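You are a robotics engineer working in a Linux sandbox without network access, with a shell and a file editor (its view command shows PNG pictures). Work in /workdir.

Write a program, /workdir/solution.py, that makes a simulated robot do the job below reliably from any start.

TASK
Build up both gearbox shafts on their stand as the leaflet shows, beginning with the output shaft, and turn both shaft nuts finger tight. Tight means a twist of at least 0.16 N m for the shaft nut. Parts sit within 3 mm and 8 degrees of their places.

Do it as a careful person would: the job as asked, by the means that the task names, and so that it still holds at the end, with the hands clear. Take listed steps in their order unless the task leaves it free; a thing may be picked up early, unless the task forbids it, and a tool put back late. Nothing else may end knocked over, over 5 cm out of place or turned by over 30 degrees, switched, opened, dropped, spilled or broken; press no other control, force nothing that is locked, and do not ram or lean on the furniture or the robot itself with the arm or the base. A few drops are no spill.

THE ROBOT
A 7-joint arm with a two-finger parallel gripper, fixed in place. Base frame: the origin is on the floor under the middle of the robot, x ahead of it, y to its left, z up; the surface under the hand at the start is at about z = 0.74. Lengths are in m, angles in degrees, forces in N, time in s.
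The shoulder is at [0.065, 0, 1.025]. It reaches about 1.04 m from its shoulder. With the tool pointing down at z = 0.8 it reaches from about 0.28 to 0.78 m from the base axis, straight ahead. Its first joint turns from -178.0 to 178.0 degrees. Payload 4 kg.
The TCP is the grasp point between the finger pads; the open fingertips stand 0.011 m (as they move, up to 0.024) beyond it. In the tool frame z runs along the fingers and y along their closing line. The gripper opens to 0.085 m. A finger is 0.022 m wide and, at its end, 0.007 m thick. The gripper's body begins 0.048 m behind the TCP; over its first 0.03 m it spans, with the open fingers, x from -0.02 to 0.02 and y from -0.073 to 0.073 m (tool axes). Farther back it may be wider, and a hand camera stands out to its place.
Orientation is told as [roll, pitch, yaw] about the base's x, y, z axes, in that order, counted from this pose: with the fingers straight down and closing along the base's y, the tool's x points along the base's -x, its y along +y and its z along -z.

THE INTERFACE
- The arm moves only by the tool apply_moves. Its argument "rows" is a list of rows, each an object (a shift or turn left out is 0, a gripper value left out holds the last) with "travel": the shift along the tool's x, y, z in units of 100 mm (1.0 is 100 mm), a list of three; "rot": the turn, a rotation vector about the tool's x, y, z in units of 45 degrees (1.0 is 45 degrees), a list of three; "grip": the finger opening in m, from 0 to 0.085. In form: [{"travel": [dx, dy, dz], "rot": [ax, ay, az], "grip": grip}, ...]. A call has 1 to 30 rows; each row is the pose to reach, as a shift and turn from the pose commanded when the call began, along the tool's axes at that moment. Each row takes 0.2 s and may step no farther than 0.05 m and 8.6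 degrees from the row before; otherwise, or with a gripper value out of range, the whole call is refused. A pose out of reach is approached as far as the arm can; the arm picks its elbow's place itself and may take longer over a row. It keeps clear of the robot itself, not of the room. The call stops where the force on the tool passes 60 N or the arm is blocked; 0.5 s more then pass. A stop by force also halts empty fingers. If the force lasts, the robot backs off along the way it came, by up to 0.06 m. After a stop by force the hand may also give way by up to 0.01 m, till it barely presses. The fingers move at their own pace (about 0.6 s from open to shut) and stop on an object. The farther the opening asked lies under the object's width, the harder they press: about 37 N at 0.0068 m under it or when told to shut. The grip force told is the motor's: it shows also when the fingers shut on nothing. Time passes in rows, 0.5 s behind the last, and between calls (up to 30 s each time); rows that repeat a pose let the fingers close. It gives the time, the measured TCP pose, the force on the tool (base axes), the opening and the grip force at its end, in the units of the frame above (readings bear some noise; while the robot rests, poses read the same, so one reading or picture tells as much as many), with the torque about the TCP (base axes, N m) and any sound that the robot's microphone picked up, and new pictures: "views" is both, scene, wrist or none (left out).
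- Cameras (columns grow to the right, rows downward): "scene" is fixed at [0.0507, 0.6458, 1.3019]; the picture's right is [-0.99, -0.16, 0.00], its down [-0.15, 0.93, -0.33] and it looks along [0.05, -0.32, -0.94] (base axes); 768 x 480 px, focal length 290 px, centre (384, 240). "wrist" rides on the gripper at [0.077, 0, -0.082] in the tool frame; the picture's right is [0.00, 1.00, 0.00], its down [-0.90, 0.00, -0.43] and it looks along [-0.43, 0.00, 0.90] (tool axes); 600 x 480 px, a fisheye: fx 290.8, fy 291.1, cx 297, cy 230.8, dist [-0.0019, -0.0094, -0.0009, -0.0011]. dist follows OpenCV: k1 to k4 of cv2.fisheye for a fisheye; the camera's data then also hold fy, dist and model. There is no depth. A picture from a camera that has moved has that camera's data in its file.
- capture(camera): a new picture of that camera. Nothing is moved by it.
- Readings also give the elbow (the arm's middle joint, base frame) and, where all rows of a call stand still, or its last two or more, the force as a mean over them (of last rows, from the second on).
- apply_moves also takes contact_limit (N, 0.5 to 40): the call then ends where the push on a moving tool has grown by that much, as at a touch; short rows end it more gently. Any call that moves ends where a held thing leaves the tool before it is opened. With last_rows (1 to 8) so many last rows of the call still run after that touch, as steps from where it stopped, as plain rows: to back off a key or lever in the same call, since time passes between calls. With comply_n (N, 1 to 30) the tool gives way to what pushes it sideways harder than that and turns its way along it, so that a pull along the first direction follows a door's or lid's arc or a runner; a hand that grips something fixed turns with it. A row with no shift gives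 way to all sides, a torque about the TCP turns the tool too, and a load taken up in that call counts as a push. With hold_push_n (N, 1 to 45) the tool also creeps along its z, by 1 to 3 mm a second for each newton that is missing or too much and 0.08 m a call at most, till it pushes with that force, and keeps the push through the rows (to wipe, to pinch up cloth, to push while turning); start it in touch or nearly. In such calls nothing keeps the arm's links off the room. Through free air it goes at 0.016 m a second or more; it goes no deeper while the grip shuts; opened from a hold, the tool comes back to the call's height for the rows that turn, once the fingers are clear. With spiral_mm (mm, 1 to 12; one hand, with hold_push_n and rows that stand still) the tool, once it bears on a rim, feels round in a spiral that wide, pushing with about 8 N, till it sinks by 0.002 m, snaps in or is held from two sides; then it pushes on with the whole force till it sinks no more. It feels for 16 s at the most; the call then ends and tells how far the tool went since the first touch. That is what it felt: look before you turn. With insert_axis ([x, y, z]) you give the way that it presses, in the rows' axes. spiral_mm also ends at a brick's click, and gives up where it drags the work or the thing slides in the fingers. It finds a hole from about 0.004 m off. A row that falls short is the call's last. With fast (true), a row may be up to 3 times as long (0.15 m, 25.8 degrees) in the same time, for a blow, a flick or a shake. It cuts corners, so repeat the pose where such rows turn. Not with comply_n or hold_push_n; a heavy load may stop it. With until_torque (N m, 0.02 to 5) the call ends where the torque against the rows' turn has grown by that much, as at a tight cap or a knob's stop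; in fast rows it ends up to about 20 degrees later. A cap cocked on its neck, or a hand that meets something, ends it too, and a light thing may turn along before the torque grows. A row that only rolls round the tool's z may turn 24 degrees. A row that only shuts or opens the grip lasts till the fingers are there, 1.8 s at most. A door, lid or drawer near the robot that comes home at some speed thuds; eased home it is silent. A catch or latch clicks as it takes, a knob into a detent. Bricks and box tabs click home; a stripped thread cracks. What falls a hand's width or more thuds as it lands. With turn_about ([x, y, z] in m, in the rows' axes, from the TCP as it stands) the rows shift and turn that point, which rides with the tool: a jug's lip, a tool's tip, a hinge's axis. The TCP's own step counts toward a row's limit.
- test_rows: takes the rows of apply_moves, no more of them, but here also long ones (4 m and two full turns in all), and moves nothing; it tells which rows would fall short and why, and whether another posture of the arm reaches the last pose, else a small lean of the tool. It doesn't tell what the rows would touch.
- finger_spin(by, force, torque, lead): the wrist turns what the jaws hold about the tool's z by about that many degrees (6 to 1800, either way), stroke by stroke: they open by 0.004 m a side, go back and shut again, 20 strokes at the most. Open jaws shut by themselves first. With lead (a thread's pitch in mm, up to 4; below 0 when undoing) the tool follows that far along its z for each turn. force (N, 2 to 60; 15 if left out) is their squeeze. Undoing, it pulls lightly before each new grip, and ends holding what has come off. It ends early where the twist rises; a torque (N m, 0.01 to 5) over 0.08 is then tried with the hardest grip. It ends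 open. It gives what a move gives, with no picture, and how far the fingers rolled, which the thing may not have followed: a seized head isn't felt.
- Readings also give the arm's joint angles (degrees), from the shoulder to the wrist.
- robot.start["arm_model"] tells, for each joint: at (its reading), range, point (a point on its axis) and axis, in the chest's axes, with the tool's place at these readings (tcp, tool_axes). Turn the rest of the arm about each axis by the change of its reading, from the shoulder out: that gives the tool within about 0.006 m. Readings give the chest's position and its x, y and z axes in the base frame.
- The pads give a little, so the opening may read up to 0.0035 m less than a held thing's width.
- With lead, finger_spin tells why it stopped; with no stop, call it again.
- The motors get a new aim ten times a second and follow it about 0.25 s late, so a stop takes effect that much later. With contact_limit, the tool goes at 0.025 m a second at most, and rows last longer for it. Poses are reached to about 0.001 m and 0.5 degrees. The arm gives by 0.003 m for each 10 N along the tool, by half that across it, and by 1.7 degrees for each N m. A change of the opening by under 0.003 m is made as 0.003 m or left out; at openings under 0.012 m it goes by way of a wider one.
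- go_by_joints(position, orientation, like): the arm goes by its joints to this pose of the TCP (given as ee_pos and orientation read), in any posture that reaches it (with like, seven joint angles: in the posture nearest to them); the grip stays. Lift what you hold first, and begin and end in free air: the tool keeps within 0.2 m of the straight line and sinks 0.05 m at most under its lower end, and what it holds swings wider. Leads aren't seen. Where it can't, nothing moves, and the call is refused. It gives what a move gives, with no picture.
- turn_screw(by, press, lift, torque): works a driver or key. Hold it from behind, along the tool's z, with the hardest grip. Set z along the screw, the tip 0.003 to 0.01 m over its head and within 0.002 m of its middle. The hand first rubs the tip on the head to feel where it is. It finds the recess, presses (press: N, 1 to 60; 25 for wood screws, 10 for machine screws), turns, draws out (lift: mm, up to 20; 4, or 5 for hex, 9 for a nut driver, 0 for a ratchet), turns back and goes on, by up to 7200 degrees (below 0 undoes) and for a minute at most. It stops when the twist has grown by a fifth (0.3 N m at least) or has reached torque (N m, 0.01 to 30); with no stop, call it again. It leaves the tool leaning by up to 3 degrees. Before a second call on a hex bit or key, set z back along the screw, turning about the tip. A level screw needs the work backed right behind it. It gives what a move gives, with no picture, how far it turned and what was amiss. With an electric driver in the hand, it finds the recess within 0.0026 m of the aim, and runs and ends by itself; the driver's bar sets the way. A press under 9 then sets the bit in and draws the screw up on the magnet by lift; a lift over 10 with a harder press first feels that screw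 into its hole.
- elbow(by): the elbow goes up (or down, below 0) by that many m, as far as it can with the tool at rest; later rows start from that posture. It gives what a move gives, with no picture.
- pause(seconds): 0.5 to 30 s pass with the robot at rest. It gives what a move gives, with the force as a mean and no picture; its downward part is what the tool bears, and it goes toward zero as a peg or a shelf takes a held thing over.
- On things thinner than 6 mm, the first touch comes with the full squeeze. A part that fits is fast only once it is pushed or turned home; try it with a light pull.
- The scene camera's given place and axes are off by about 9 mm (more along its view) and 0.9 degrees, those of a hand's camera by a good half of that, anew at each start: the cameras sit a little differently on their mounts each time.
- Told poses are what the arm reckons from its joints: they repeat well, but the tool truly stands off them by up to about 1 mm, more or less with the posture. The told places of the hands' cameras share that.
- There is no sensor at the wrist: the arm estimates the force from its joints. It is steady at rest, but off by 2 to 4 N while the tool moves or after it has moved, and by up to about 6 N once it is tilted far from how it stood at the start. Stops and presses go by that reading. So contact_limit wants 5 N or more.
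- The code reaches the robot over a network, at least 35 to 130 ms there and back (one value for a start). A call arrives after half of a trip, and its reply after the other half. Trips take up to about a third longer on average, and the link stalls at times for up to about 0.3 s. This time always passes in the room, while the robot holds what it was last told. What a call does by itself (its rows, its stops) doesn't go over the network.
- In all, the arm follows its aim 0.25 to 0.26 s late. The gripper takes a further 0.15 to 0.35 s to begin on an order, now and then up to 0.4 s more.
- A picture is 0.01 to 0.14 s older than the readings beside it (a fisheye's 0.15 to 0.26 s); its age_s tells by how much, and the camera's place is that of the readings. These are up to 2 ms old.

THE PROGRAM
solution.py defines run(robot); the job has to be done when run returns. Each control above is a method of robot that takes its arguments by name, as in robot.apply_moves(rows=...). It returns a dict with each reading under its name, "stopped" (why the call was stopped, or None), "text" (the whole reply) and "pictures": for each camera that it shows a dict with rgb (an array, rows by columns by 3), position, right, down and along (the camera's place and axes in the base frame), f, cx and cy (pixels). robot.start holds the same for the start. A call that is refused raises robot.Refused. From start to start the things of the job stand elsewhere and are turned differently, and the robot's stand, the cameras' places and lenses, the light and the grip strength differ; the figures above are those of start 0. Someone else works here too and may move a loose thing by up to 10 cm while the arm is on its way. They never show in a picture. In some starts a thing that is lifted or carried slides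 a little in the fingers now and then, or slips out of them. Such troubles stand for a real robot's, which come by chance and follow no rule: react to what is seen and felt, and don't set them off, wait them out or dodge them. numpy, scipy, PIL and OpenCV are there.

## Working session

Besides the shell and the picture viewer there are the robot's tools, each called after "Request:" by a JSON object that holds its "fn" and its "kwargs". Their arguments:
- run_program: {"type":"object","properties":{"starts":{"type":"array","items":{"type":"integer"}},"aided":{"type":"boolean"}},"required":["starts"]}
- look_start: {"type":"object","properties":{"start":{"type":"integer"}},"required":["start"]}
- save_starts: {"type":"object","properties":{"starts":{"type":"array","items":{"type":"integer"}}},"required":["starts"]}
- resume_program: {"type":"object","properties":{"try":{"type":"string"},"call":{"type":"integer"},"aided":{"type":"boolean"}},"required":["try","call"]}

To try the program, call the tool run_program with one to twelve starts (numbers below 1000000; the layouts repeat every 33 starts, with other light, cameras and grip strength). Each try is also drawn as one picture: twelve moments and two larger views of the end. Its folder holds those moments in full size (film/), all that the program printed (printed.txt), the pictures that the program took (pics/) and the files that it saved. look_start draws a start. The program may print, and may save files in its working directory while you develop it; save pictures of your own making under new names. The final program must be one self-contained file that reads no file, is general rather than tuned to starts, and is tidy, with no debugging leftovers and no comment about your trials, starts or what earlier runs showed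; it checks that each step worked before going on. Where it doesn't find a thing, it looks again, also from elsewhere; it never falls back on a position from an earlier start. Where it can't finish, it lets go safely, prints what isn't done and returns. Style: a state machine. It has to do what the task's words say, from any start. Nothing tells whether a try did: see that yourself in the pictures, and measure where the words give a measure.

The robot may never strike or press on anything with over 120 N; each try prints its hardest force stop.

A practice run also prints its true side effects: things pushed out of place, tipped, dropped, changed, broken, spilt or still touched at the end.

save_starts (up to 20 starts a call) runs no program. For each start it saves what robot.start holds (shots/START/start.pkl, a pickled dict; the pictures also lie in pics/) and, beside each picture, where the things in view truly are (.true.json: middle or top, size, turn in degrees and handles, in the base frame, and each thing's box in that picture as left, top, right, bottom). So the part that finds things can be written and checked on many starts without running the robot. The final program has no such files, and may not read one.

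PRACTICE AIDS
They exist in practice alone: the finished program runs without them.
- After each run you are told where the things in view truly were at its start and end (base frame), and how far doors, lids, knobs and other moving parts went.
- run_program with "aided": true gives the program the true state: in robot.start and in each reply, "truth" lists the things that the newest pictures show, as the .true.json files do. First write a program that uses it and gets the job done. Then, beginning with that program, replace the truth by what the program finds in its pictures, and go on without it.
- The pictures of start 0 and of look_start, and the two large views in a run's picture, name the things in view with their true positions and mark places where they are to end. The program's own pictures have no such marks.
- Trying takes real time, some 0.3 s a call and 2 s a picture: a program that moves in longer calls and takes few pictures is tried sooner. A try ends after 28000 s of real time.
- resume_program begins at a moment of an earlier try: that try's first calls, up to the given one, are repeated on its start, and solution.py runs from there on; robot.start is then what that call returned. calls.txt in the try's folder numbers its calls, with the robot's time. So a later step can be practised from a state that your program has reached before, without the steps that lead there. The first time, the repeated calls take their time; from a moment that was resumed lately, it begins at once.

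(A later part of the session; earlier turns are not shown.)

```bash
cd /workdir && cat src/10_header.py src/20_geometry.py src/50_arm.py src/60_planning.py
```

```text
"""Builds up both gearbox shafts on their stand and turns their nuts finger tight.

Lengths are in m and angles in degrees unless a comment says otherwise.
"""
import contextlib
import copy
import itertools

import cv2
import numpy as np
from scipy.spatial.transform import Rotation

TABLE_Z = 0.74
MAX_OPENING = 0.085


# ---------------------------------------------------------------- geometry

UP = np.array([0.0, 0.0, 1.0])
TOOL_DOWN = np.diag([-1.0, 1.0, -1.0])


def unit(vector):
    return vector / (np.linalg.norm(vector, axis=-1, keepdims=True) + 1e-12)


def turn(axis, degrees):
    return cv2.Rodrigues(unit(np.asarray(axis, float)) * np.radians(degrees))[0]


def angle_between(a, b):
    return np.degrees(np.arccos(np.clip(unit(a) @ unit(b), -1, 1)))


def swing(a, b):
    """The shortest rotation that takes direction a to direction b."""
    axis = np.cross(a, b)
    if np.linalg.norm(axis) < 1e-9:
        axis = np.cross(a, [1.0, 0.1, 0.0])
    return turn(axis, angle_between(a, b))


def wrap(degrees):
    return (degrees + 180) % 360 - 180


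def bearing_of(vector):
    return np.degrees(np.arctan2(vector[1], vector[0]))


class Pose:
    """A place and three axes (the columns of rot)."""

    def __init__(self, pos=(0, 0, 0), rot=np.eye(3)):
        self.pos = np.array(pos, float)
        self.rot = np.array(rot, float)

    @property
    def axis(self):
        return self.rot[:, 2]

    def __matmul__(self, other):
        return Pose(self.pos + self.rot @ other.pos, self.rot @ other.rot)

    def inverse(self):
        return Pose(-self.pos @ self.rot, self.rot.T)

    def to_world(self, points):
        return np.asarray(points) @ self.rot.T + self.pos

    def to_local(self, points):
        return (np.asarray(points) - self.pos) @ self.rot

    def shifted(self, shift):
        return Pose(self.pos + shift, self.rot)

    def at_height(self, z):
        return Pose([*self.pos[:2], z], self.rot)

    def nudged(self, step):
        """Shifted by step[:3] (m) and turned by step[3:] (rad), both along its own axes."""
        return self @ Pose(step[:3], cv2.Rodrigues(np.asarray(step[3:], float))[0])

    def gap_to(self, other):
        """Distance (m) and angle (degrees) to another pose."""
        cosine = (np.trace(self.rot.T @ other.rot) - 1) / 2
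        return np.linalg.norm(other.pos - self.pos), np.degrees(np.arccos(np.clip(cosine, -1, 1)))


# ---------------------------------------------------------------- the arm

SHOULDER = np.array([0.06, 0.0, 1.025])
UPPER_ARM, FOREARM, WRIST_TO_TCP = 0.421, 0.314, 0.31
CAMERA_ON_TOOL = np.array([0.077, 0.0, -0.082])


def tool_pose(pos, direction, roll):
    """The tool at pos, pointing along direction; at roll 0 its camera faces the robot."""
    yaw = bearing_of(pos - SHOULDER) + 180 + roll
    return Pose(pos, swing(-UP, direction) @ turn(UP, yaw) @ TOOL_DOWN)


def roll_of(pose):
    upright = swing(pose.axis, -UP) @ pose.rot
    return wrap(bearing_of(upright[:, 0]) - bearing_of(pose.pos - SHOULDER))


def posture(pose):
    """Shoulder-to-wrist distance and the joint angles that reach a pose with the elbow up."""
    wrist = pose.pos - WRIST_TO_TCP * pose.axis - SHOULDER
    span = np.linalg.norm(wrist)
    out = unit(wrist * [1, 1, 0])
    side = np.array([-out[1], out[0], 0.0])
    elbow = np.arccos(np.clip((span**2 - UPPER_ARM**2 - FOREARM**2) / (2 * UPPER_ARM * FOREARM), -1, 1))
    lift = np.arccos(wrist[2] / span) - np.arctan2(FOREARM * np.sin(elbow), UPPER_ARM + FOREARM * np.cos(elbow))
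    forearm = out * np.sin(lift + elbow) + UP * np.cos(lift + elbow)
    hinge = unit(np.cross(forearm, pose.axis))
    twist = np.arctan2(np.cross(hinge, side) @ forearm, hinge @ side)
    bend = np.arccos(np.clip(forearm @ pose.axis, -1, 1))
    roll = np.arctan2(hinge @ pose.rot[:, 0], -hinge @ pose.rot[:, 1])
    return span, np.degrees([np.arctan2(out[1], out[0]), lift, 0, elbow, twist, bend, roll])


def in_reach(pose, slack=False):
    """Whether the arm reaches a pose with some margin (a smaller one with slack, for poses on the way)."""
    span, joints = posture(pose)
    return (0.262 - 0.003 * slack < span < 0.722 + 0.004 * slack
            and (abs(joints[4:]) < np.array([150, 108, 155]) + 4 * slack).all())


def blend(start, goal, share):
    """A pose between two others, turning the way round that the wrist allows."""
    pos = start.pos + (goal.pos - start.pos) * share
    direction = unit(start.axis + (goal.axis - start.axis) * share)
    first, last = roll_of(start), roll_of(goal)
    if abs(wrap(last - first)) < 30:
        last = first + wrap(last - first)
    return tool_pose(pos, direction, first + (last - first) * share)


def path_through(poses, step):
    """Poses from the first (left out) through the others, at most a step or a row's turn apart."""
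    path = []
    for start, goal in zip(poses, poses[1:]):
        distance, angle = start.gap_to(goal)
        count = int(max(distance / step, angle / 7)) + 1
        while True:
            leg = [blend(start, goal, i / count) for i in range(count + 1)]
            if max(a.gap_to(b)[1] for a, b in zip(leg, leg[1:])) < 8:
                break
            count += 1 + count // 8
        path += leg[1:]
    return path


class Arm:
    """The robot's controls in terms of poses in the base frame."""

    def __init__(self, robot):
        self.robot = robot
        self.note(robot.start)

    def note(self, reply):
        self.reply = reply
        rot = Rotation.from_euler("xyz", reply["orientation"], degrees=True).as_matrix()
        self.pose = Pose(reply["ee_pos"], rot @ TOOL_DOWN)
        self.opening = reply["grip_width"]
        self.joints = np.array(reply["joint angles"])
        return reply

    def move(self, *goals, step=0.04, grip=None, **options):
        """Goes through the goals in rows of at most step; tells whether it got to the last."""
        path = path_through([self.pose, *goals], step)
        origin = self.pose
        for first in range(0, len(path), 30):
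            rows = []
            for pose in path[first:first + 30]:
                change = origin.inverse() @ pose
                rot = Rotation.from_matrix(change.rot).as_rotvec(degrees=True)
                rows.append({"travel": (change.pos * 10).tolist(), "rot": (rot / 45).tolist()})
                if grip is not None:
                    rows[-1]["grip"] = float(grip)
            self.note(self.robot.apply_moves(rows=rows, **options))
            origin = path[first + len(rows) - 1]
            distance, angle = self.pose.gap_to(origin)
            if self.reply["stopped"] or distance > 0.01 or angle > 3:
                return False
        return True

    def grip(self, opening):
        opening = float(np.clip(opening, 0, MAX_OPENING))
        self.note(self.robot.apply_moves(rows=[{"grip": opening}] * 2))

    def go_by_joints(self, pose):
        """Goes to a pose in free air, with the elbow up."""
        angles = Rotation.from_matrix(pose.rot @ TOOL_DOWN).as_euler("xyz", degrees=True)
        try:
            self.note(self.robot.go_by_joints(position=pose.pos.tolist(), orientation=angles.tolist(),
                                              like=posture(pose)[1].tolist()))
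        except self.robot.Refused:
            return False
        return self.pose.gap_to(pose)[0] < 0.01


# ---------------------------------------------------------------- planning

HAND_BALLS = ([(x, y, -0.048, 0.0007) for x in (-0.02, -0.01, 0, 0.01, 0.02) for y in (0, 0.02)]
              + [(0, y, z, 0.024) for y in (0, 0.025, 0.05) for z in (-0.072, -0.09)]
              + [(0, 0, z, 0.047) for z in (-0.125, -0.16, -0.2, -0.24)] + [(0, 0, z, 0.07) for z in (-0.29, -0.34)]
              + [(0.08, 0, -0.102, 0.032), (0.05, 0, -0.115, 0.025), (-0.042, 0, -0.1, 0.033)]
              + [(0.06, y, -0.158, 0.034) for y in (0, 0.028)])
LEAST_ROOM = 0.0012
SKEWS = (0, 8, 16, 25, 35, 45, 60, 75, 90, 110, 128, 138, 150)  # between a held part's axis and the fingers
OVER_THE_PARTS = BOARD_Z + 0.045
BACK_OFF, HOVER, DRAG = 0.06, 0.02, 0.04


def hand_balls(opening):
    """Balls (x, y, z, radius) in the tool frame that stand for the hand."""
    pad, tip = opening / 2, fingertip_reach(opening)
    finger = [(x, pad + out, tip - back, 0) for x in (-0.011, 0, 0.011)
              for out, back in ((0.001, 0), (0.007, 0), (0.013, 0.015), (0.015, 0.03))]
    half = np.array(finger + [(x, pad + 0.018, tip - 0.056, 0.017) for x in (-0.007, 0.007)] + HAND_BALLS)
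    return np.vstack([half, half * [1, -1, 1, 1]])


def backed_off(tool, distance):
    return tool.shifted(-tool.axis * distance)


def lifted(tool):
    return tool.shifted(unit(UP - tool.axis) * 0.05)


class Scene:
    """The stand, the parts on and round it, and the ways of the hand among them."""

    def __init__(self, stand, steps_done):
        self.stand, self.loose, self.leaflet_foot = stand, [], 0.19
        self.built = [self.seated(step) for step in range(steps_done)]

    def seated(self, step):
        """A step's part at its place."""
        shaft, shape, foot = STEPS[step]
        return Part(shape, Pose(self.stand.to_world(SHAFT_TIPS[shaft])).at_height(BOARD_Z + foot / 1000 + shape.height / 2))

    def note_loose(self, parts):
        """Keeps the plainest parts of each kind, as many as are still to be fitted."""
        self.loose = []
        for part in sorted(parts, key=lambda part: -part.score):
            known = [other.shape for other in self.loose + self.built].count(part.shape)
            if known < [shape for _, shape, _ in STEPS].count(part.shape):
                self.loose.append(part)
                far_side = self.stand.to_local(part.pose.to_world(part.shape.hull))[:, 1].max()
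                self.leaflet_foot = max(self.leaflet_foot, far_side + 0.005)

    def forget(self, part):
        self.loose = [other for other in self.loose if other is not part]

    def room(self, points, but=None):
        """How far points are from the table, board, stand, leaflet and parts."""
        local = self.stand.to_local(points)
        height = points[:, 2] - TABLE_Z
        rooms = [height, (self.leaflet_foot - local[:, 1]) * np.cos(np.radians(25)) + height * np.sin(np.radians(25))]
        for middle, half in ((BOARD_MIDDLE, BOARD_HALF), (PLATE_MIDDLE, PLATE_HALF)):
            rooms.append(np.maximum(beyond(local, middle, half) - 0.001, local[:, 2] - middle[2]))
        for tip in SHAFT_TIPS.values():
            for radius, top in ((SHAFT_RADIUS, tip[2]), (COLLAR_RADIUS, COLLAR_TOP)):
                rooms.append(np.maximum(np.hypot(*(local - tip)[:, :2].T) - radius, local[:, 2] - top))
        for part in self.loose + self.built:
            if part is not but and np.linalg.norm(points - part.pose.pos, axis=1).min() < 0.12:
                rooms.append(part.shape.room_from(part.pose.to_local(points)))
        return np.min(rooms, 0)

    def hand_room(self, tools, opening, but=None):
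        balls = hand_balls(opening)
        room = self.room(np.vstack([tool.to_world(balls[:, :3]) for tool in tools]), but)
        return (room.reshape(len(tools), -1) - balls[:, 3]).min()

    def off_plate(self, place):
        return beyond(self.stand.to_local(place), PLATE_MIDDLE, PLATE_HALF)

    def home(self, roll=0.0):
        return tool_pose(SHOULDER + unit((self.stand.pos - SHOULDER) * [1, 1, 0]) * 0.45, -UP, roll)

    def route(self, start, goal, opening, load=None):
        """Poses by which the hand, with a load's points in the tool frame, gets clear from start to goal.

        A load is kept low over the board till something is in its way or it is beside the plate.
        """
        def room(tools):
            of_load = 1.0 if load is None else self.room(np.vstack([tool.to_world(load) for tool in tools])).min()
            return min(self.hand_room(tools, opening), of_load)

        def can_stay_low(tool):
            return load is not None and self.off_plate(tool.pos) > 0.04 and in_reach(tool) and room([tool]) > 0.008

        level = [tool.at_height(start.pos[2]) for tool in path_through([start, goal], 0.02)]
        low = [start, *itertools.takewhile(can_stay_low, level)][-1]
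        margins = np.minimum((0.015, 0.004), room([low, goal]) - 0.002)
        for needed, inward, height in itertools.product(margins, (0, 0.07, 0.18, 0.35, 0.65, 1), (0.11, 0.17, 0.2, 0.235, 0.3)):
            ends = [blend(end.shifted(UP * max(0, TABLE_Z + height - end.pos[2])), self.home(roll_of(end) * 0.7), inward)
                    for end in (low, goal)]
            path, stops = path_through([low, *ends, goal], 0.02), [start, low, *ends, goal]
            if room(path) > needed and all(in_reach(tool, slack=True) for tool in path):
                return [stop for last, stop in zip(stops, stops[1:-1])
                        if min(stop.gap_to(last)[0], stop.gap_to(goal)[0]) > 0.003] + [goal]
        return None

    def vantages(self, target, sights, like, distances):
        """Tool poses, turned much like a given one, from which the camera sees the target.

        Each sight is the target's direction from the camera: (slant toward the fingers, slant sideways).
        """
        outward = unit((target - SHOULDER) * [1, 1, 0])
        options = itertools.product(distances, (0, 12, -12, 24, -24, 36), range(-180, 180, 20))
        for distance, lean, roll in sorted(options, key=lambda option: option[0] * 600 + abs(option[1]) + abs(option[2]) / 4):
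            rot = tool_pose(target, unit(outward * np.tan(np.radians(lean)) - UP), roll_of(like) + roll).rot
            tools = [Pose(target - rot @ (CAMERA_ON_TOOL + distance * unit(np.tan(np.radians([-slant, side, 45])))), rot)
                     for slant, side in sights]
            if (all(in_reach(tool) and tool.pos[2] > OVER_THE_PARTS + 0.02 for tool in tools)
                    and self.hand_room(tools, MAX_OPENING) > 0.02):
                return tools
        return []

    def grasps(self, part):
        """The ways to take a part, best first: the tool's pose, the opening to come with, the part's pose in the tool."""
        shape, options = part.shape, []
        tops = [part.pose] + [part.pose @ Pose(rot=TOOL_DOWN)] * shape.either_way_up
        skews = sorted({side * skew for side in (1, -1) for skew in SKEWS})
        for top, way, skew in itertools.product(tops, range(0, 360, 30 if shape.hexagonal else 15), skews):
            middle = top @ Pose(UP * shape.band.mean(), turn(UP, way) @ TOOL_DOWN @ turn([0, 1, 0], skew))
            lean, on_corners = angle_between(middle.axis, -UP), shape.hexagonal and way % 60 == 0
            if lean < 56:
                cost = (abs(skew) / 30 + 0.3 * (skew != 0) + (lean / 40) ** 2 + abs(roll_of(middle)) / 400
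                        + 2 * abs(middle.rot[2, 1]) + 1.5 * on_corners)
                deepest = 0.01 if abs(skew) >= 60 else min(0.008, np.ptp(shape.band) / 2 - 0.0013)
                width = 2 * shape.radius if on_corners else shape.width
                for short, aside, gap in itertools.product((0, 0.0015, 0.003, 0.005, 0.007),
                                                           (0, 0.004, 0.007) if skew else [0], (0.018, 0.008)):
                    place = (aside * np.sign(skew), 0, deepest - short - fingertip_reach(width))
                    options.append((cost + short * 200 + aside * 120 + (gap < 0.01), top, middle, place, width, gap))
        for _, top, middle, place, width, gap in sorted(options, key=lambda option: option[0]):
            tool, opening = middle @ Pose(place), min(width + gap, MAX_OPENING)
            way_in = [backed_off(tool, distance) for distance in (0, 0.015, 0.035, BACK_OFF)]
            held = tool.inverse() @ top
            if (grip_length(shape, held) > 0.0045 and all(map(in_reach, (lifted(tool), tool, way_in[-1])))
                    and self.hand_room([tool, lifted(tool)], width, but=part) > LEAST_ROOM
                    and self.hand_room([tool], 2 * shape.radius + 0.003 if shape.hexagonal else width + 0.003) > LEAST_ROOM
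                    and self.hand_room(way_in, opening) > LEAST_ROOM):
                yield tool, opening, held

    def dragging(self, part):
        """The poses by which the open hand sets a fingertip in a hemmed-in part's bore and drags it to more room."""
        def crowding(way):
            place = part.pose.pos + way * DRAG
            if self.room(part.pose.to_world(part.shape.hull) + way * DRAG / 2 + UP * 0.002, but=part).min() < -0.002:
                return np.inf
            off_board = beyond(self.stand.to_local(place), BOARD_MIDDLE, BOARD_HALF)
            return max(off_board, -0.05) - self.room(place + np.outer([0.03, 0.07], UP), but=part).sum()

        ways = sorted((turn(UP, way) @ self.stand.rot[:, 0] for way in range(0, 360, 30)), key=crowding)[:4]
        finger = box_corners((-0.011, 0.011), np.add(MAX_OPENING / 2, (0.001, 0.007)), [fingertip_reach(MAX_OPENING)])
        top = part.pose.pos + UP * (part.shape.depth_below(part.pose) - 0.003)
        for lean, way, side, roll in itertools.product((25, 35, 15, 50), ways, range(0, 360, 30), range(0, 360, 15)):
            rot = turn(turn(UP, side) @ way, lean) @ turn(UP, roll) @ self.stand.rot @ TOOL_DOWN
            corners = finger @ rot.T
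            tool = Pose(top + way * part.shape.bore / 2 - corners[corners[:, 2] < corners[:, 2].min() + 0.002].mean(0), rot)
            poses = [tool.shifted(way * DRAG * share + UP * rise) for share, rise in ((0, 0.012), (0, 0), (1, 0), (1, 0.012))]
            poses = [backed_off(poses[0], BACK_OFF), *poses, backed_off(poses[-1], BACK_OFF)]
            if all(map(in_reach, poses)) and self.hand_room(poses, MAX_OPENING, but=part) > LEAST_ROOM:
                return poses
        return None

    def fitting(self, shape, held, tip, seat, like):
        """The tool's poses with the held part over a shaft's tip and as far down as the hand can bring it."""
        upright = swing(held.axis, UP)
        tools = []
        for way in range(0, 360, 10):
            rot = turn(UP, way) @ upright
            tools.append(Pose(tip + UP * shape.height / 2 - rot @ held.pos, rot))
        depths = np.arange(tip[2] - seat, min(tip[2] - seat - 0.009, 0.02), -0.001)
        for tool in sorted(tools, key=lambda tool: abs(roll_of(tool) - roll_of(like) / 2)):
            if not all(in_reach(tool.shifted(UP * rise)) for rise in (0.06, -min(depths[0], 0.08))):
                continue
            for depth in depths:
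                way = [tool.shifted(-UP * share * depth) for share in (1, 0.5, 0)]
                if self.hand_room(way, release_opening(shape)) > 0.001 and in_reach(way[0]):
                    return tool.shifted(UP * HOVER), way[0]
        return None

    def putting_down(self, shape, held):
        """The tool's pose with the held part on a free place of the board, as nearly upright as the hand allows."""
        def crowding(spot):
            gaps = [np.linalg.norm(part.pose.pos - spot) - part.shape.radius for part in self.loose]
            return np.linalg.norm(spot - self.home().pos) / 20 - min(0.1, self.off_plate(spot), *gaps)

        spots = self.stand.to_world(grid(np.linspace(-0.33, 0.33, 23), np.linspace(-0.11, 0.05, 6), 0)).reshape(-1, 3)
        leans = sorted((TOOL_DOWN @ turn([0, 1, 0], lean) for lean in range(-54, 55, 3)), key=lambda rot: -(rot @ held.axis)[2])
        for lean, spot, roll in itertools.product(leans, sorted(spots, key=crowding)[:6], (0, 45, -45, 90, -90, 135, -135)):
            rot = tool_pose(spot, -UP, roll).rot @ TOOL_DOWN @ lean
            tool = resting(shape, spot, rot @ held.rot, BOARD_Z) @ held.inverse()
            way = [tool, tool.shifted(UP * 0.04), backed_off(tool, BACK_OFF)]
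            if all(map(in_reach, way)) and self.hand_room(way, release_opening(shape)) > -0.001:
                return tool
        return None


def release_opening(shape):
    return min(shape.width + 0.014, MAX_OPENING)


def grip_length(shape, held):
    """How long a stretch of the part's band lies between the pads."""
    x, _, z = held.to_world(np.linspace(*shape.band, 30)[:, None] * UP).T
    return np.ptp(shape.band) * np.mean((abs(x) < 0.011) & (z < fingertip_reach(shape.width)))
```

```bash
cd /workdir && cat src/25_paints.py src/30_camera.py src/35_shapes.py src/36_parts.py src/45_finding.py
```

```text
# ---------------------------------------------------------------- colours

# A colour is (lightness, red over blue, green over both), relative to the board. A paint has
# its usual colour, the way in which that changes from dull to gleaming, and the scatter about it.
PAINTS = {
    "red":        ((-0.03, 1.03, -0.5), (0.09, -0.27, 0.13), (0.14, 0.06, 0.03)),
    "green":      ((0.08, -0.13, 0.67), (0.15, 0.01, -0.06), (0.12, 0.05, 0.09)),
    "orange":     ((0.30, 1.02, -0.14), (0.14, -0.25, 0.10), (0.12, 0.12, 0.04)),
    "yellow":     ((0.57, 0.68, 0.25), (0.01, 0.14, 0.06), (0.14, 0.07, 0.03)),
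    "blue":       ((0.32, -0.72, -0.16), (0.02, 0.27, 0.045), (0.13, 0.06, 0.025)),
    "brass":      ((0.05, 0.85, 0.135), (0.37, -0.10, 0.03), (0.14, 0.15, 0.05)),
    "bronze":     ((0.02, 0.70, 0.08), (0.42, -0.16, 0.02), (0.15, 0.19, 0.06)),
    "zinc":       ((0.33, 0.56, 0.19), (0.27, -0.08, -0.01), (0.16, 0.08, 0.035)),
    "zinc flank": ((-0.32, 0.7, 0.11), (0.30, -0.08, 0.025), (0.14, 0.15, 0.055)),
    "black":      ((-0.93, 0.03, -0.01), (0.45, 0.00, 0.00), (0.15, 0.12, 0.025)),
    "steel":      ((0.38, 0.03, -0.02), (0.00, 0.06, -0.03), (0.28, 0.06, 0.03)),
    "teeth":      ((-0.22, 0.08, -0.02), (0.47, -0.03, 0.0), (0.15, 0.15, 0.05)),
    "bore":       ((-1.05, 0.06, -0.01), (0.55, 0.00, 0.00), (0.15, 0.16, 0.03)),
    "gilt bore":  ((-0.95, 0.6, 0.02), (0.53, 0.20, 0.05), (0.20, 0.30, 0.07)),
    "flank":      ((-0.2, 0.17, -0.02), (0.26, -0.13, 0.00), (0.17, 0.11, 0.025)),
    "board":      ((0.14, 0.44, -0.02), (0.12, -0.04, 0.00), (0.04, 0.03, 0.012)),
    "table":      ((0.40, -0.01, 0.00), (0.22, 0.02, 0.00), (0.10, 0.06, 0.015)),
    "dim board":  ((-0.2, 0.50, -0.02), (0.20, -0.03, 0.00), (0.06, 0.06, 0.015)),
    "dim table":  ((-0.1, 0.02, 0.00), (0.22, 0.00, 0.00), (0.08, 0.09, 0.015)),
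    "plate":      ((0.00, -0.42, -0.03), (0.05, 0.08, 0.00), (0.10, 0.04, 0.02)),
    "clutter":    ((-0.3, 0.10, 0.00), (0.00, 0.00, 0.00), (0.80, 0.50, 0.20)),
}
BACKGROUND = {"board": (0.7, 0.03), "dim board": (0.2, 0.02), "table": (0.02, 0.6), "dim table": (0.02, 0.25),
              "plate": (0.04, 0.04), "clutter": (0.1, 0.1)}  # the shares on and off the board
PAINT_NAMES = [name for name in PAINTS if name not in BACKGROUND] + ["hole", "any"]
BOARD_TINT = np.array([1.28, 1.0, 0.78])


def colour_of(rgb):
    red, green, blue = np.moveaxis(rgb.astype(np.float32), -1, 0)
    light = (red + green + blue) / 3 + 0.15
    return np.stack([np.log(light), (red - blue) / light, (2 * green - red - blue) / light / 3**0.5], -1)


def paint_odds(colours, on_board):
    """For each paint, the log odds that a picture's colours are that paint and not the background."""
    chances = {}
    for name, (usual, gleam, scatter) in PAINTS.items():
        whiten = np.linalg.inv(np.linalg.cholesky(np.outer(gleam, gleam) + np.diag(np.square(scatter))))
        off = cv2.transform(colours, np.column_stack([whiten, -whiten @ usual]))
        spread = cv2.transform(off * off, np.array([[0.2, 0.2, 0.2, 1.0]]))
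        chances[name] = float(np.linalg.det(whiten)) / np.square(spread * spread)
    background = sum((off + (on - off) * on_board) * chances[name] for name, (on, off) in BACKGROUND.items())
    chances["any"] = 0.3 * (chances["steel"] + chances["teeth"]) + chances["clutter"]
    chances["hole"] = chances["black"] + background
    return np.array([np.clip(np.log(chances[name] / background), -3, 3) * 40 for name in PAINT_NAMES], np.int8)


# ---------------------------------------------------------------- pictures

def fingertip_reach(opening):
    """How far the fingertips stand beyond the TCP at an opening."""
    return np.sqrt(0.0571**2 - (0.0376 - (MAX_OPENING - opening) / 2) ** 2) - 0.032


def box_corners(x, y, z):
    return np.array(list(itertools.product(x, y, z)))


class View:
    """A picture with its camera; mount corrects the camera's told place."""

    def __init__(self, picture, mount=Pose()):
        self.lens = {key: value for key, value in picture.items() if key != "rgb"}
        axes = np.stack([picture["right"], picture["down"], picture["along"]], 1)
        self.told = Pose(picture["position"], Rotation.from_matrix(axes).as_matrix())
        self.pose = self.told @ mount
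        self.rgb = cv2.GaussianBlur(np.asarray(picture["rgb"], np.uint8), (0, 0), 0.6)
        self.clear = np.zeros(self.rgb.shape[:2], np.uint8)
        self.clear[4:-4, 4:-4] = 1
        if "dist" in self.lens:
            rows, columns = np.indices(self.clear.shape)
            self.clear[np.hypot(columns - self.lens["cx"], rows - self.lens["cy"]) > 288] = 0
        self.odds = None

    def project(self, points):
        lens = self.lens
        x, y, z = np.moveaxis(self.pose.to_local(points), -1, 0)
        if "dist" in lens:
            radius = np.hypot(x, y) + 1e-9
            angle = np.minimum(np.arctan2(radius, z), 1.5)
            square, (k1, k2, k3, k4) = angle * angle, lens["dist"]
            scale = angle * (1 + square * (k1 + square * (k2 + square * (k3 + square * k4)))) / radius
        else:
            scale = 1 / np.maximum(z, 1e-3)
        return np.stack([lens["cx"] + lens["f"] * x * scale,
                         lens["cy"] + lens.get("fy", lens["f"]) * y * scale], -1).astype(np.float32)

    def sample(self, image, points):
        pixels = self.project(points)
        if pixels.size == 0:
            return np.zeros(pixels.shape[:-1] + image.shape[2:], np.float32)
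        values = cv2.remap(image, pixels.reshape(len(pixels), -1, 2), None, cv2.INTER_LINEAR)
        return values.reshape(pixels.shape[:-1] + image.shape[2:]).astype(np.float32)

    def shows(self, points):
        return self.sample(self.clear, points) > 0.5

    def shows_well(self, part):
        return self.shows(part.pose.to_world(part.shape.hull)).all() and angle_between(self.pose.pos - part.pose.pos, UP) < 35

    def hide(self, points):
        """Marks the part of the picture that a convex body covers."""
        cv2.fillConvexPoly(self.clear, cv2.convexHull(np.round(self.project(points)).astype(np.int32)), 0)

    def hide_hand(self, tool, opening):
        pad, tip = opening / 2, fingertip_reach(opening)
        for side in (-1, 1):
            finger = box_corners((-0.0125, 0.0125), (pad - 0.001, pad + 0.016), (tip - 0.04, tip + 0.002))
            knuckle = box_corners((-0.022, 0.022), (pad, pad + 0.034), (tip - 0.05, tip - 0.034))
            root = box_corners((-0.022, 0.022), (0.004, 0.075), (-0.09, -0.07))
            palm = box_corners((-0.022, 0.022), (0, 0.04), (-0.08, -0.045))
            for body in (finger, np.vstack([knuckle, root]), palm):
                self.hide(tool.to_world(body * [1, side, 1]))

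    def read_paints(self, white, board):
        """Works out the paints' odds; what is hidden counts for nothing, and glare against none."""
        on_board = cv2.fillPoly(np.zeros(self.clear.shape, np.float32), [np.round(self.project(board)).astype(np.int32)], 1)
        self.odds = paint_odds(colour_of(self.rgb / white), cv2.blur(on_board, (15, 15))) * self.clear.astype(np.int8)
        glare = self.rgb.max(2) > 235
        self.odds[:, glare] = np.maximum(self.odds[:, glare], 0)

    def find_edges(self, points, tangents, tints, reach):
        """Looks across each model edge for the picture's edge, up to reach pixels away.

        A tint is the change of colour that is expected across the edge, or zero for any change.
        Gives the directions across (pixels per m), the offsets (pixels) and the edges' clarity (0 to 1).
        """
        sight = points - self.pose.pos
        pixel = np.linalg.norm(sight, axis=1, keepdims=True) / self.lens["f"]
        across = unit(np.cross(sight, tangents))
        offsets = np.arange(-reach - 2, reach + 3.0)
        probes = (points[:, None, None] + (across * pixel)[:, None, None] * offsets[:, None, None]
                  + (tangents * pixel)[:, None, None] * np.array([[-0.8], [0.8]]))
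        colours = self.sample(self.rgb, probes).mean(2)
        change = (colours[:, 2:] - colours[:, :-2]) / 2
        slope = np.where(tints.any(1)[:, None], np.maximum((change * tints[:, None]).sum(2), 0),
                         np.linalg.norm(change, axis=2))
        before, peak, after, offsets = slope[:, :-2], slope[:, 1:-1], slope[:, 2:], offsets[2:-2]
        height = peak * ((peak >= before) & (peak >= after))
        clarity = height / (height + 2 + 0.03 * colours[:, 2:-2].mean(2))
        best = np.arange(len(points)), (clarity**2 * np.exp(-(offsets / reach) ** 2 / 2)).argmax(1)
        fine = (before[best] - after[best]) / (before[best] - 2 * peak[best] + after[best] - 1e-6) / 2
        return across / pixel, offsets[best[1]] + np.clip(fine, -0.5, 0.5), clarity[best] ** 2


def robust_solve(slopes, offsets, weights, reach, stiffness, gone=0.0):
    """The step that best explains the offsets, with strays weighed down and a spring on the way gone."""
    step = np.zeros(slopes.shape[1])
    for spread in (reach, reach / 2, reach / 4, reach / 4):
        weighed = slopes * (weights / (1 + ((offsets - slopes @ step) / spread) ** 2))[:, None]
        step = np.linalg.solve(weighed.T @ slopes + np.diag(stiffness), weighed.T @ offsets - np.multiply(stiffness, gone))
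    return step


# ---------------------------------------------------------------- the parts' shapes

TINTS = {"red": (0.8, -0.45, -0.35), "green": (-0.7, 0.7, 0.0), "orange": (0.7, 0.0, -0.7),
         "yellow": (0.35, 0.45, -0.8), "blue": (-0.7, 0.0, 0.7)}


class Shape:
    """A part that is round (or six-sided) about its z, with its middle at the origin.

    The outline goes from the top of the bore outward and round, as corners of
    (radius in mm, height in mm, paint of the face that follows, how plain an edge the corner makes).
    The band is where the jaws take it: (width, lowest height, highest height) in mm.
    """

    def __init__(self, name, band, outline, either_way_up=False, hexagonal=False):
        self.name, self.either_way_up, self.hexagonal = name, either_way_up, hexagonal
        corners = np.array([corner[:2] for corner in outline]) / 1000
        self.bore, (self.radius, self.height) = corners[:, 0].min(), corners.max(0)
        self.corners = corners - [0, self.height / 2]
        self.paints = [corner[2] for corner in outline]
        self.key_paint = next(paint for paint in PAINTS if paint in self.paints)
        self.width = band[0] / 1000
        self.band = np.array(band[1:]) / 1000 - self.height / 2
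        if hexagonal:
            self.radius /= np.cos(np.pi / 6)
        self.section = np.zeros((200, 200), np.uint8)
        cv2.fillPoly(self.section, [np.round(self.corners * 4000 + [0, 100]).astype(np.int32)], 1)
        self.section = cv2.erode(self.section, np.ones((3, 3)))
        self.make_faces()
        self.make_edges([corner[3] for corner in outline])
        self.drums = [(max(a[0], b[0]), b[1], a[1]) for a, b in zip(self.corners, self.corners[1:]) if a[1] - b[1] > 0.002]
        self.hull = np.vstack([self.faces[0]] + [self.ring(*corner, 24)[0] for corner in self.corners])

    def ring(self, radius, height, count):
        """Points round the axis with their outward directions."""
        angles = (np.arange(count) + 0.5) * 2 * np.pi / count
        facing = np.round(angles * 3 / np.pi) * np.pi / 3 if self.hexagonal and radius > 1.1 * self.bore else angles
        radii = radius / np.cos(angles - facing)
        return (np.stack([radii * np.cos(angles), radii * np.sin(angles), 0 * angles + height], 1),
                np.stack([np.cos(facing), np.sin(facing), 0 * angles], 1))

    def make_faces(self):
        rings, top, bottom = [], self.corners[0], self.corners[-1]
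        holes = [(top, top * [0, 1], "hole"), (bottom * [0, 1], bottom, "hole")]
        for a, b, paint in [*zip(self.corners, np.roll(self.corners, -1, 0), self.paints), *holes]:
            length, (run, rise) = np.linalg.norm(b - a), unit(b - a)
            count = int(np.ceil(length / 0.006))
            for share in (np.arange(count) + 0.5) / count:
                radius, height = a + (b - a) * share
                points, outward = self.ring(radius, height, 24)
                area = 2 * np.pi * radius / 24 * length / count
                rings.append((points, (UP * run - outward * rise) * area, [PAINT_NAMES.index(paint)] * 24))
        self.faces = [np.concatenate(column) for column in zip(*rings)]

    def make_edges(self, weights):
        lines, flanks = [], []
        for i, (radius, height) in enumerate(self.corners):
            above = self.corners[i - 1]
            flanks += [(max(radius, above[0]), z, 0.2 if self.paints[i - 1] == "teeth" else 1.0)
                       for z in np.arange(height + 0.002, above[1], 0.003)]
            if weights[i]:
                points, outward = self.ring(radius, height, 36)
                tint = np.subtract(TINTS.get(self.paints[i], (0, 0, 0)), TINTS.get(self.paints[i - 1], (0, 0, 0)))
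                tints = np.tile(tint * np.sign(radius - above[0]), (36, 1))
                lines.append((points, np.cross(UP, outward), outward, tints, np.full(36, weights[i])))
        if self.hexagonal:
            for angle, height in itertools.product(range(30, 360, 60), np.linspace(-0.3, 0.3, 4) * self.height):
                outward = turn(UP, angle)[:, 0]
                lines.append(([outward * self.radius + UP * height], [UP], [outward], [np.zeros(3)], [1.0]))
        self.edges, self.flanks = [np.concatenate(column) for column in zip(*lines)], np.array(flanks)

    def on_shaft(self):
        """The same shape with a shaft through it, which hides its far side."""
        shape = copy.copy(self)
        shape.section = self.section | (np.arange(200) < min(self.bore, SHAFT_RADIUS) * 4000 - 2)
        return shape

    def unhidden(self, points, eye):
        """Which of its own points the part leaves in sight of the eye."""
        steps = np.array([1, 2, 4, 6.5, 9, 12, 15, 18, 22, 26, 30, 35, 40, 50, 65]) / 1000
        x, y, z = np.moveaxis(points[:, None] + unit(eye - points)[:, None] * steps[:, None], -1, 0)
        radius = np.hypot(x, y)
        if self.hexagonal:
            flat = np.maximum(abs(x), abs(x) / 2 + abs(y) * np.sqrt(0.75))
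            radius = np.where(flat > self.bore + 0.001, flat, radius)
        rows, columns = np.clip(z * 4000 + 100.5, 0, 199), np.minimum(radius * 4000 + 0.5, 199)
        return ~self.section[rows.astype(int), columns.astype(int)].any(1)

    def faces_seen(self, eye):
        """Points on the faces that the eye sees, their seen areas and their paints."""
        points, normals, paints = self.faces
        areas = (normals * unit(eye - points)).sum(1)
        keep = np.flatnonzero(areas > 0)
        keep = keep[self.unhidden(points[keep], eye)]
        return points[keep], areas[keep], paints[keep]

    def edges_seen(self, eye):
        """Points on the edges that the eye sees, with tangents, tints and weights."""
< truncated lines 261-272 >
...rn points[keep], tangents[keep], tints[keep], weights[keep]

    def depth_below(self, pose):
        """How far the part reaches below its middle."""
        radii = self.corners[:, 0] * (1.07 if self.hexagonal else 1)
        return (radii * np.hypot(*pose.axis[:2]) - self.corners[:, 1] * pose.axis[2]).max()

    def room_from(self, points):
        """How far points of its own frame are from the part, with the bore taken as filled."""
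        x, y, z = np.moveaxis(points, -1, 0)
        return np.min([np.max([np.hypot(x, y) - radius, low - z, z - high], 0) for radius, low, high in self.drums], 0)


def pinion(colour, radius):
    return Shape(f"{colour} ringed pinion", (2 * radius, 0, 18), [
        (12.8, 17.3, "steel", 0.5), (radius - 7.8, 18.3, colour, 1), (radius - 4.8, 18.3, "teeth", 1),
        (radius - 0.3, 17.7, "teeth", 0), (radius - 0.8, 0, "teeth", 0), (radius - 4.8, 0, colour, 1),
        (radius - 7.8, 0, "steel", 1), (12.8, 0.6, "bore", 0.4)], either_way_up=True)


BEARING = Shape("ball bearing", (52, 0, 15), [
    (12.7, 14, "steel", 0.5), (16.6, 15.1, "red", 1), (21.2, 15.1, "steel", 1), (26, 14.6, "flank", 0.7),
    (25.8, 0, "steel", 0.2), (21.2, 0, "red", 1), (16.6, 0, "steel", 1), (13.1, 0.3, "bore", 0.4)], either_way_up=True)
BUSH = Shape("needle bush", (31.4, 0, 36), [
    (12.6, 36, "brass", 1), (15.7, 35.7, "bronze", 1), (15.6, 0.3, "brass", 1), (12.8, 0, "gilt bore", 0.5)],
    either_way_up=True)
GREEN_GEAR = Shape("green ringed gear", (51, 21, 31), [
    (15.8, 35.5, "steel", 0.7), (20.4, 35.5, "flank", 0.2), (20.5, 30.5, "teeth", 0), (25, 30.5, "teeth", 0),
    (25, 20.4, "steel", 0), (29.9, 20.5, "green", 1), (37, 20.5, "teeth", 1), (41.7, 19.5, "teeth", 0),
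    (41, 6, "teeth", 0), (37, 5.5, "green", 1), (29.9, 5.5, "steel", 1), (21.8, 6, "flank", 0), (22, 0, "steel", 0.7),
    (16.3, 0.2, "bore", 0.4)])
ORANGE_GEAR = Shape("orange ringed gear", (73, 9, 26), [
    (15.9, 35.8, "steel", 0.7), (22, 35.8, "flank", 0.7), (21.8, 26, "steel", 0), (24.8, 26.6, "orange", 1),
    (32.1, 26.6, "teeth", 1), (36.7, 25.5, "teeth", 0), (36.2, 12, "teeth", 0), (32.2, 11.5, "orange", 1),
    (25, 11.5, "teeth", 0), (25, 5, "teeth", 0), (20.5, 5, "flank", 0), (20.4, 0, "steel", 0.2), (16.1, 1, "bore", 0.4)])
BAULK_RING = Shape("baulk ring", (56.8, 0, 8.7), [
    (20.7, 7.9, "brass", 1), (27.2, 8.7, "brass", 1), (27.3, 0, "brass", 0.1), (21.8, 0, "brass", 0.5)])
HUB = Shape("synchro hub", (60, 4.5, 19.5), [
    (12.7, 23.3, "steel", 1), (20.3, 23.3, "flank", 1), (21.9, 20.2, "black", 1), (30, 19.3, "black", 1),
    (29.8, 5, "black", 1), (21.9, 4, "flank", 0), (20.3, 0, "steel", 0), (13, 0.7, "bore", 0.4)], either_way_up=True)
SPACER = Shape("spacer sleeve", (33.8, 0, 16), [
    (12.8, 15, "black", 1), (15, 16, "black", 0), (17, 15.5, "black", 1), (16.9, 0.5, "black", 1),
    (15, 0, "black", 0), (12.8, 1, "black", 0.7)], either_way_up=True)
NUT = Shape("shaft nut", (30, 0, 14), [
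    (10.2, 14, "zinc", 1), (15.1, 13.6, "zinc flank", 1), (14.8, 0, "zinc", 0.6), (10.6, 0.2, "gilt bore", 0.4)],
    either_way_up=True, hexagonal=True)
YELLOW_PINION, RED_PINION, BLUE_PINION = pinion("yellow", 22.5), pinion("red", 26), pinion("blue", 29.5)
DOG_TEETH_SIDES = {GREEN_GEAR: 1, ORANGE_GEAR: -1}

# The leaflet's steps: the shaft, the part, and the height of the seated part's foot over the board in mm.
STEPS = [("output", BEARING, 22), ("output", BUSH, 37), ("output", GREEN_GEAR, 37), ("output", BAULK_RING, 68),
         ("output", HUB, 73), ("output", BAULK_RING, 93.5), ("output", BUSH, 97.5), ("output", ORANGE_GEAR, 97.5),
         ("output", BEARING, 133.5), ("output", NUT, 149),
         ("input", BEARING, 22), ("input", YELLOW_PINION, 37), ("input", SPACER, 55), ("input", RED_PINION, 71),
         ("input", SPACER, 89), ("input", BLUE_PINION, 105), ("input", BEARING, 123), ("input", NUT, 139)]
SHAPES = list(dict.fromkeys(shape for _, shape, _ in STEPS))


# ---------------------------------------------------------------- finding the parts

PLAIN = 0.41
LEAST_SCORES = {"black": 5.5, "brass": 3.5, "zinc": 3.5}  # shadows and the board can pass for these paints
NEAR_REACHES, WIDE_REACHES = (4, 3, 3, 2, 2), (8, 6, 4, 3, 2, 2)


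def likeness(shape, pose, shifts, views):
    """How well the part explains the views' colours at each shift from a pose, and the area that it covers."""
    total, covered = np.zeros(len(shifts)), 1e-9
    for view in views:
        points, areas, paints = shape.faces_seen(pose.to_local(view.pose.pos))
        if abs(pose.axis[2]) < 0.35 and shape.key_paint in TINTS:
            paints = np.full_like(paints, PAINT_NAMES.index("any"))  # on its side, steel catches the light differently
        _, height, width = view.odds.shape
        pixels = np.round(view.project(pose.to_world(points))).astype(np.int32) @ np.int32([1, width])
        moves = np.round(view.project(pose.pos + shifts) - view.project(pose.pos)).astype(np.int32) @ np.int32([1, width])
        areas = (areas / np.sum((view.pose.pos - pose.pos) ** 2)).astype(np.float32)
        total += areas @ view.odds.take((paints * height * width + pixels)[:, None] + moves, mode="clip") / 40
        covered += areas @ view.clear.take(pixels, mode="clip")
    return total, covered


def best_matches(shape, poses, shifts, views):
    """The poses, each at the shift that suits it most, with the likeliest first."""
    totals = np.array([likeness(shape, pose, shifts, views)[0] for pose in poses])
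    return [poses[i].shifted(shifts[totals[i].argmax()]) for i in np.argsort(-totals.max(1))]


def leeway(frame, shift, tilt):
    """The motions left to a fit: so many mm along and degrees about the axes of a frame."""
    return np.kron(np.eye(2), frame) * np.concatenate([np.divide(shift, 1000), np.radians(tilt)])


def fit_edges(shape, pose, motions, views, reaches):
    """Moves a pose till the part's edges lie on those in the views; also gives the share that do."""
    gone = np.zeros(6)
    for reach in reaches:
        found = []
        for view in views:
            points, tangents, tints, weights = shape.edges_seen(pose.to_local(view.pose.pos))
            points = pose.to_world(points)
            across, offsets, clarity = view.find_edges(points, tangents @ pose.rot.T, tints, reach)
            slopes = np.hstack([across, np.cross(points - pose.pos, across)]) @ motions
            found.append((slopes, offsets, clarity, weights * view.shows(points)))
        slopes, offsets, clarity, weights = (np.concatenate(column) for column in zip(*found))
        step = robust_solve(slopes, offsets, clarity * weights, reach, np.ones(6), gone)
        gone += step
        pose = Pose(pose.pos + motions[:3] @ step, cv2.Rodrigues(motions[3:] @ step)[0] @ pose.rot)
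    return pose, weights @ (clarity / (1 + (offsets - slopes @ step) ** 2)) / max(weights.sum(), 25)


def tilt_of(pose):
    return angle_between(pose.axis, UP)


def resting(shape, pos, rot, floor):
    pose = Pose(pos, rot)
    return pose.shifted(UP * (floor + shape.depth_below(pose) - pos[2]))


def ways_to_lie(shape, spot, stand):
    """Poses in which a part may lie about a spot, set by set, with their motions and how many are worth a fit."""
    floors = set(floor_under(stand, spot + disc(0.03, 0.01)))
    sliding, free = leeway(np.eye(3), (4, 4, 0.1), (0, 0, 15)), leeway(np.eye(3), (4, 4, 3), (15, 15, 15))
    flat = [0], [0], floors, sliding, 2
    on_side = [90], range(0, 180, 15), floors, free if shape.hexagonal else sliding, 1
    leaning = (22, 42), range(0, 360, 45), [min(floors)], free, 4
    for over, (*leans, motions, count) in itertools.product([0] if shape.either_way_up else (0, 180), (flat, leaning, on_side)):
        yield [resting(shape, spot, stand.rot @ turn(UP, way) @ turn([0, 1, 0], over + tilt) @ turn(UP, spin), floor)
               for tilt, way, floor, spin in itertools.product(*leans, (0, 20, 40) if shape.hexagonal else [0])], motions, count


def is_borne(shape, pose, stand):
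    """Whether the table, board and plate alone would keep a part in a pose."""
    points = pose.to_world(shape.hull)
    gaps = points[:, 2] - floor_under(stand, points)
    near_edge = np.ptp(floor_under(stand, points[:, None] + disc(0.003, 0.003)), axis=1) > 0
    touching = (points - pose.pos)[(gaps < 0.003) | (near_edge & (gaps < 0.015))]
    return (len(touching) > 0 and gaps[~near_edge].min() > -0.003
            and all((touching @ turn(UP, way)[:, 0]).max() > -0.003 for way in range(0, 360, 45)))


def teeth_agree(shape, pose, views):
    """Whether teeth show where they should: they tell a gear's two sides apart, and the red pinion from a bearing."""
    side = np.sign(pose.axis[2])
    if shape in DOG_TEETH_SIDES and abs(pose.axis[2]) > 0.5:
        radius, depth, counts, toothed = 0.0245, 0.005, slice(29, 32), side == DOG_TEETH_SIDES[shape]
    elif shape.key_paint == "red":
        radius, depth, counts, toothed = 0.024, 0, slice(18, 27), shape is RED_PINION
    else:
        return True
    circle = pose.to_world(shape.ring(radius, side * (shape.height / 2 - depth), 128)[0])
    ripples = [np.fft.rfft(np.log(view.sample(view.rgb, circle).mean(1) + 20))[counts] / 64 for view in views]
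    return toothed == (np.linalg.norm(ripples, axis=1).mean() > 0.04)


def disc(radius, spacing):
    steps = np.arange(-round(radius / spacing), round(radius / spacing) + 1) * spacing
    points = grid(steps, steps, 0).reshape(-1, 3)
    return points[np.linalg.norm(points, axis=1) < radius + spacing / 2]


class Part:
    """A part at a pose, with how well its edges and its colours matched the views, and a score made of both."""

    def __init__(self, shape, pose, edges=0.0, colours=0.0, score=0.0):
        self.shape, self.pose, self.edges, self.colours, self.score = shape, pose, edges, colours, score

    def overlaps(self, other):
        return np.linalg.norm((self.pose.pos - other.pose.pos)[:2]) < 0.75 * (self.shape.radius + other.shape.radius)


def fit_part(shape, pose, motions, views, reaches=NEAR_REACHES):
    """The part as it fits the views best near a pose."""
    pose, edges = fit_edges(shape, pose, motions, views, reaches)
    total, covered = likeness(shape, pose, np.zeros((1, 3)), views)
    nearness = sum(1 / np.sum((view.pose.pos - pose.pos) ** 2) for view in views)
    return Part(shape, pose, edges, total[0] / covered, edges * total[0] / nearness * 1e4)


def fit_lying_part(shape, spot, views, stand):
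    """The part as it lies about a spot; more ways to lie are tried while its colours fit but its edges don't."""
    fits = []
    for poses, motions, count in ways_to_lie(shape, spot, stand):
        for tried, pose in enumerate(best_matches(shape, poses, disc(0.021, 0.003), views)[:3 * count], 1):
            part = fit_part(shape, best_matches(shape, [pose], disc(0.003, 0.001), views)[0], motions, views)
            if not is_borne(shape, part.pose, stand) or 0.5 < abs((tilt_of(part.pose) + 45) % 90 - 45) < 13:
                part.score *= 0.75
            if not teeth_agree(shape, part.pose, views):
                part.score *= 0.55
            fits.append(part)
            best = max(fits, key=lambda fit: fit.score)
            if part.colours < 0.4 or tried >= count and (best.edges > 0.48 or part.colours < 1.8):
                break
    return best


def fit_held_part(shape, expected, tool, view, trust):
    """The part between the pads: where it is expected, or slid, or also swung about the pads' closing line.

    Each of these has to fit better than the one before it, by a margin that grows with trust (0 to 1).
    """
    sight = unit(expected.pos - view.pose.pos)
    shifts = np.arange(-0.015, 0.015, 0.001)[:, None] * np.cross(sight, tool.rot[:, 1])
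    best = fit_part(shape, expected, leeway(tool.rot, (0.3, 0.3, 0.3), (0.5, 0.5, 0.5)), [view])
    for swings, play, margin in (([0], 0.3, 0.15), (range(-90, 91, 15), 15, 0.35)):
        poses = [Pose(expected.pos + sight * farther, turn(tool.rot[:, 1], swung) @ expected.rot)
                 for farther in (-0.003, 0.003, 0.01) for swung in swings]
        fits = [fit_part(shape, pose, leeway(tool.rot, (3, 0.5, 3), (0.5, play, 0.5)), [view], WIDE_REACHES)
                for pose in [expected] + best_matches(shape, poses, shifts, [view])]
        moved = max(fits, key=lambda part: plainness(part) - 5 * part.pose.gap_to(expected)[0])
        if moved.edges > (1 + margin * trust) * best.edges:
            best = moved
    return best


def find_threaded_part(shape, lowest, highest, views, askew):
    """The part on a shaft, with its middle anywhere from a pose up to a height; None if it doesn't show plainly."""
    poses = [lowest @ Pose(UP * rise, turn(UP, spin)) for rise in np.arange(0, highest - lowest.pos[2] + 0.003, 0.003)
             for spin in ((0, 20, 40) if shape.hexagonal else [0])]
    on_shaft = shape.on_shaft()
    fits = [fit_part(on_shaft, pose, leeway(np.eye(3), (0.3, 0.3, 3), (1, 1, 15)), views) for pose in poses]
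    if askew and max(map(plainness, fits)) < PLAIN:
        fits += [fit_part(on_shaft, pose, leeway(np.eye(3), (3, 3, 3), (10, 10, 15)), views, WIDE_REACHES)
                 for pose in best_matches(on_shaft, poses, disc(shape.bore - TIP_RADIUS + 0.002, 0.001), views)]
    part = max(fits, key=plainness)
    return Part(shape, part.pose, part.edges, part.colours) if plainness(part) >= PLAIN else None


def plainness(part):
    return part.edges + 0.1 * np.clip(part.colours, -3, 0.4)


def likely_spots(shape, views, points):
    """The places on a grid of 3 mm where the views show much of a part's telltale paint."""
    found, weight = 0, 1e-9
    for view in views:
        nearness = view.shows(points) * unit(view.pose.pos - points)[..., 2] ** 6
        painted = (view.odds[PAINT_NAMES.index(shape.key_paint)] > 60).astype(np.float32)
        found, weight = found + nearness * view.sample(painted, points), weight + nearness
    size = 2 * round(shape.radius / 0.003 + 1) + 1
    area = cv2.filter2D(found / (weight + 0.02) * 0.003**2, -1, cv2.getStructuringElement(cv2.MORPH_ELLIPSE, (size, size)))
    area = cv2.GaussianBlur(area, (0, 0), 2)
    return points[(area >= cv2.dilate(area, np.ones((9, 9)))) & (area > 70e-6)]


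def find_parts(views, stand, points):
    """The loose parts that the views show over a grid of places."""
    fits, parts = [], []
    for shape in SHAPES:
        for spot in likely_spots(shape, views, points):
            near = [view for view in views if view.shows(spot + disc(0.02, 0.01)).mean() > 0.7]
            if near:
                near.sort(key=lambda view: np.linalg.norm(view.pose.pos - spot))
                fits.append(fit_lying_part(shape, spot, near[:3], stand))
    for part in sorted(fits, key=lambda part: -part.score):
        plain = part.score > LEAST_SCORES.get(part.shape.key_paint, 2.3) and part.edges > 0.26 and part.colours > 0.5
        if plain and not any(map(part.overlaps, parts)):
            parts.append(part)
    return parts
```

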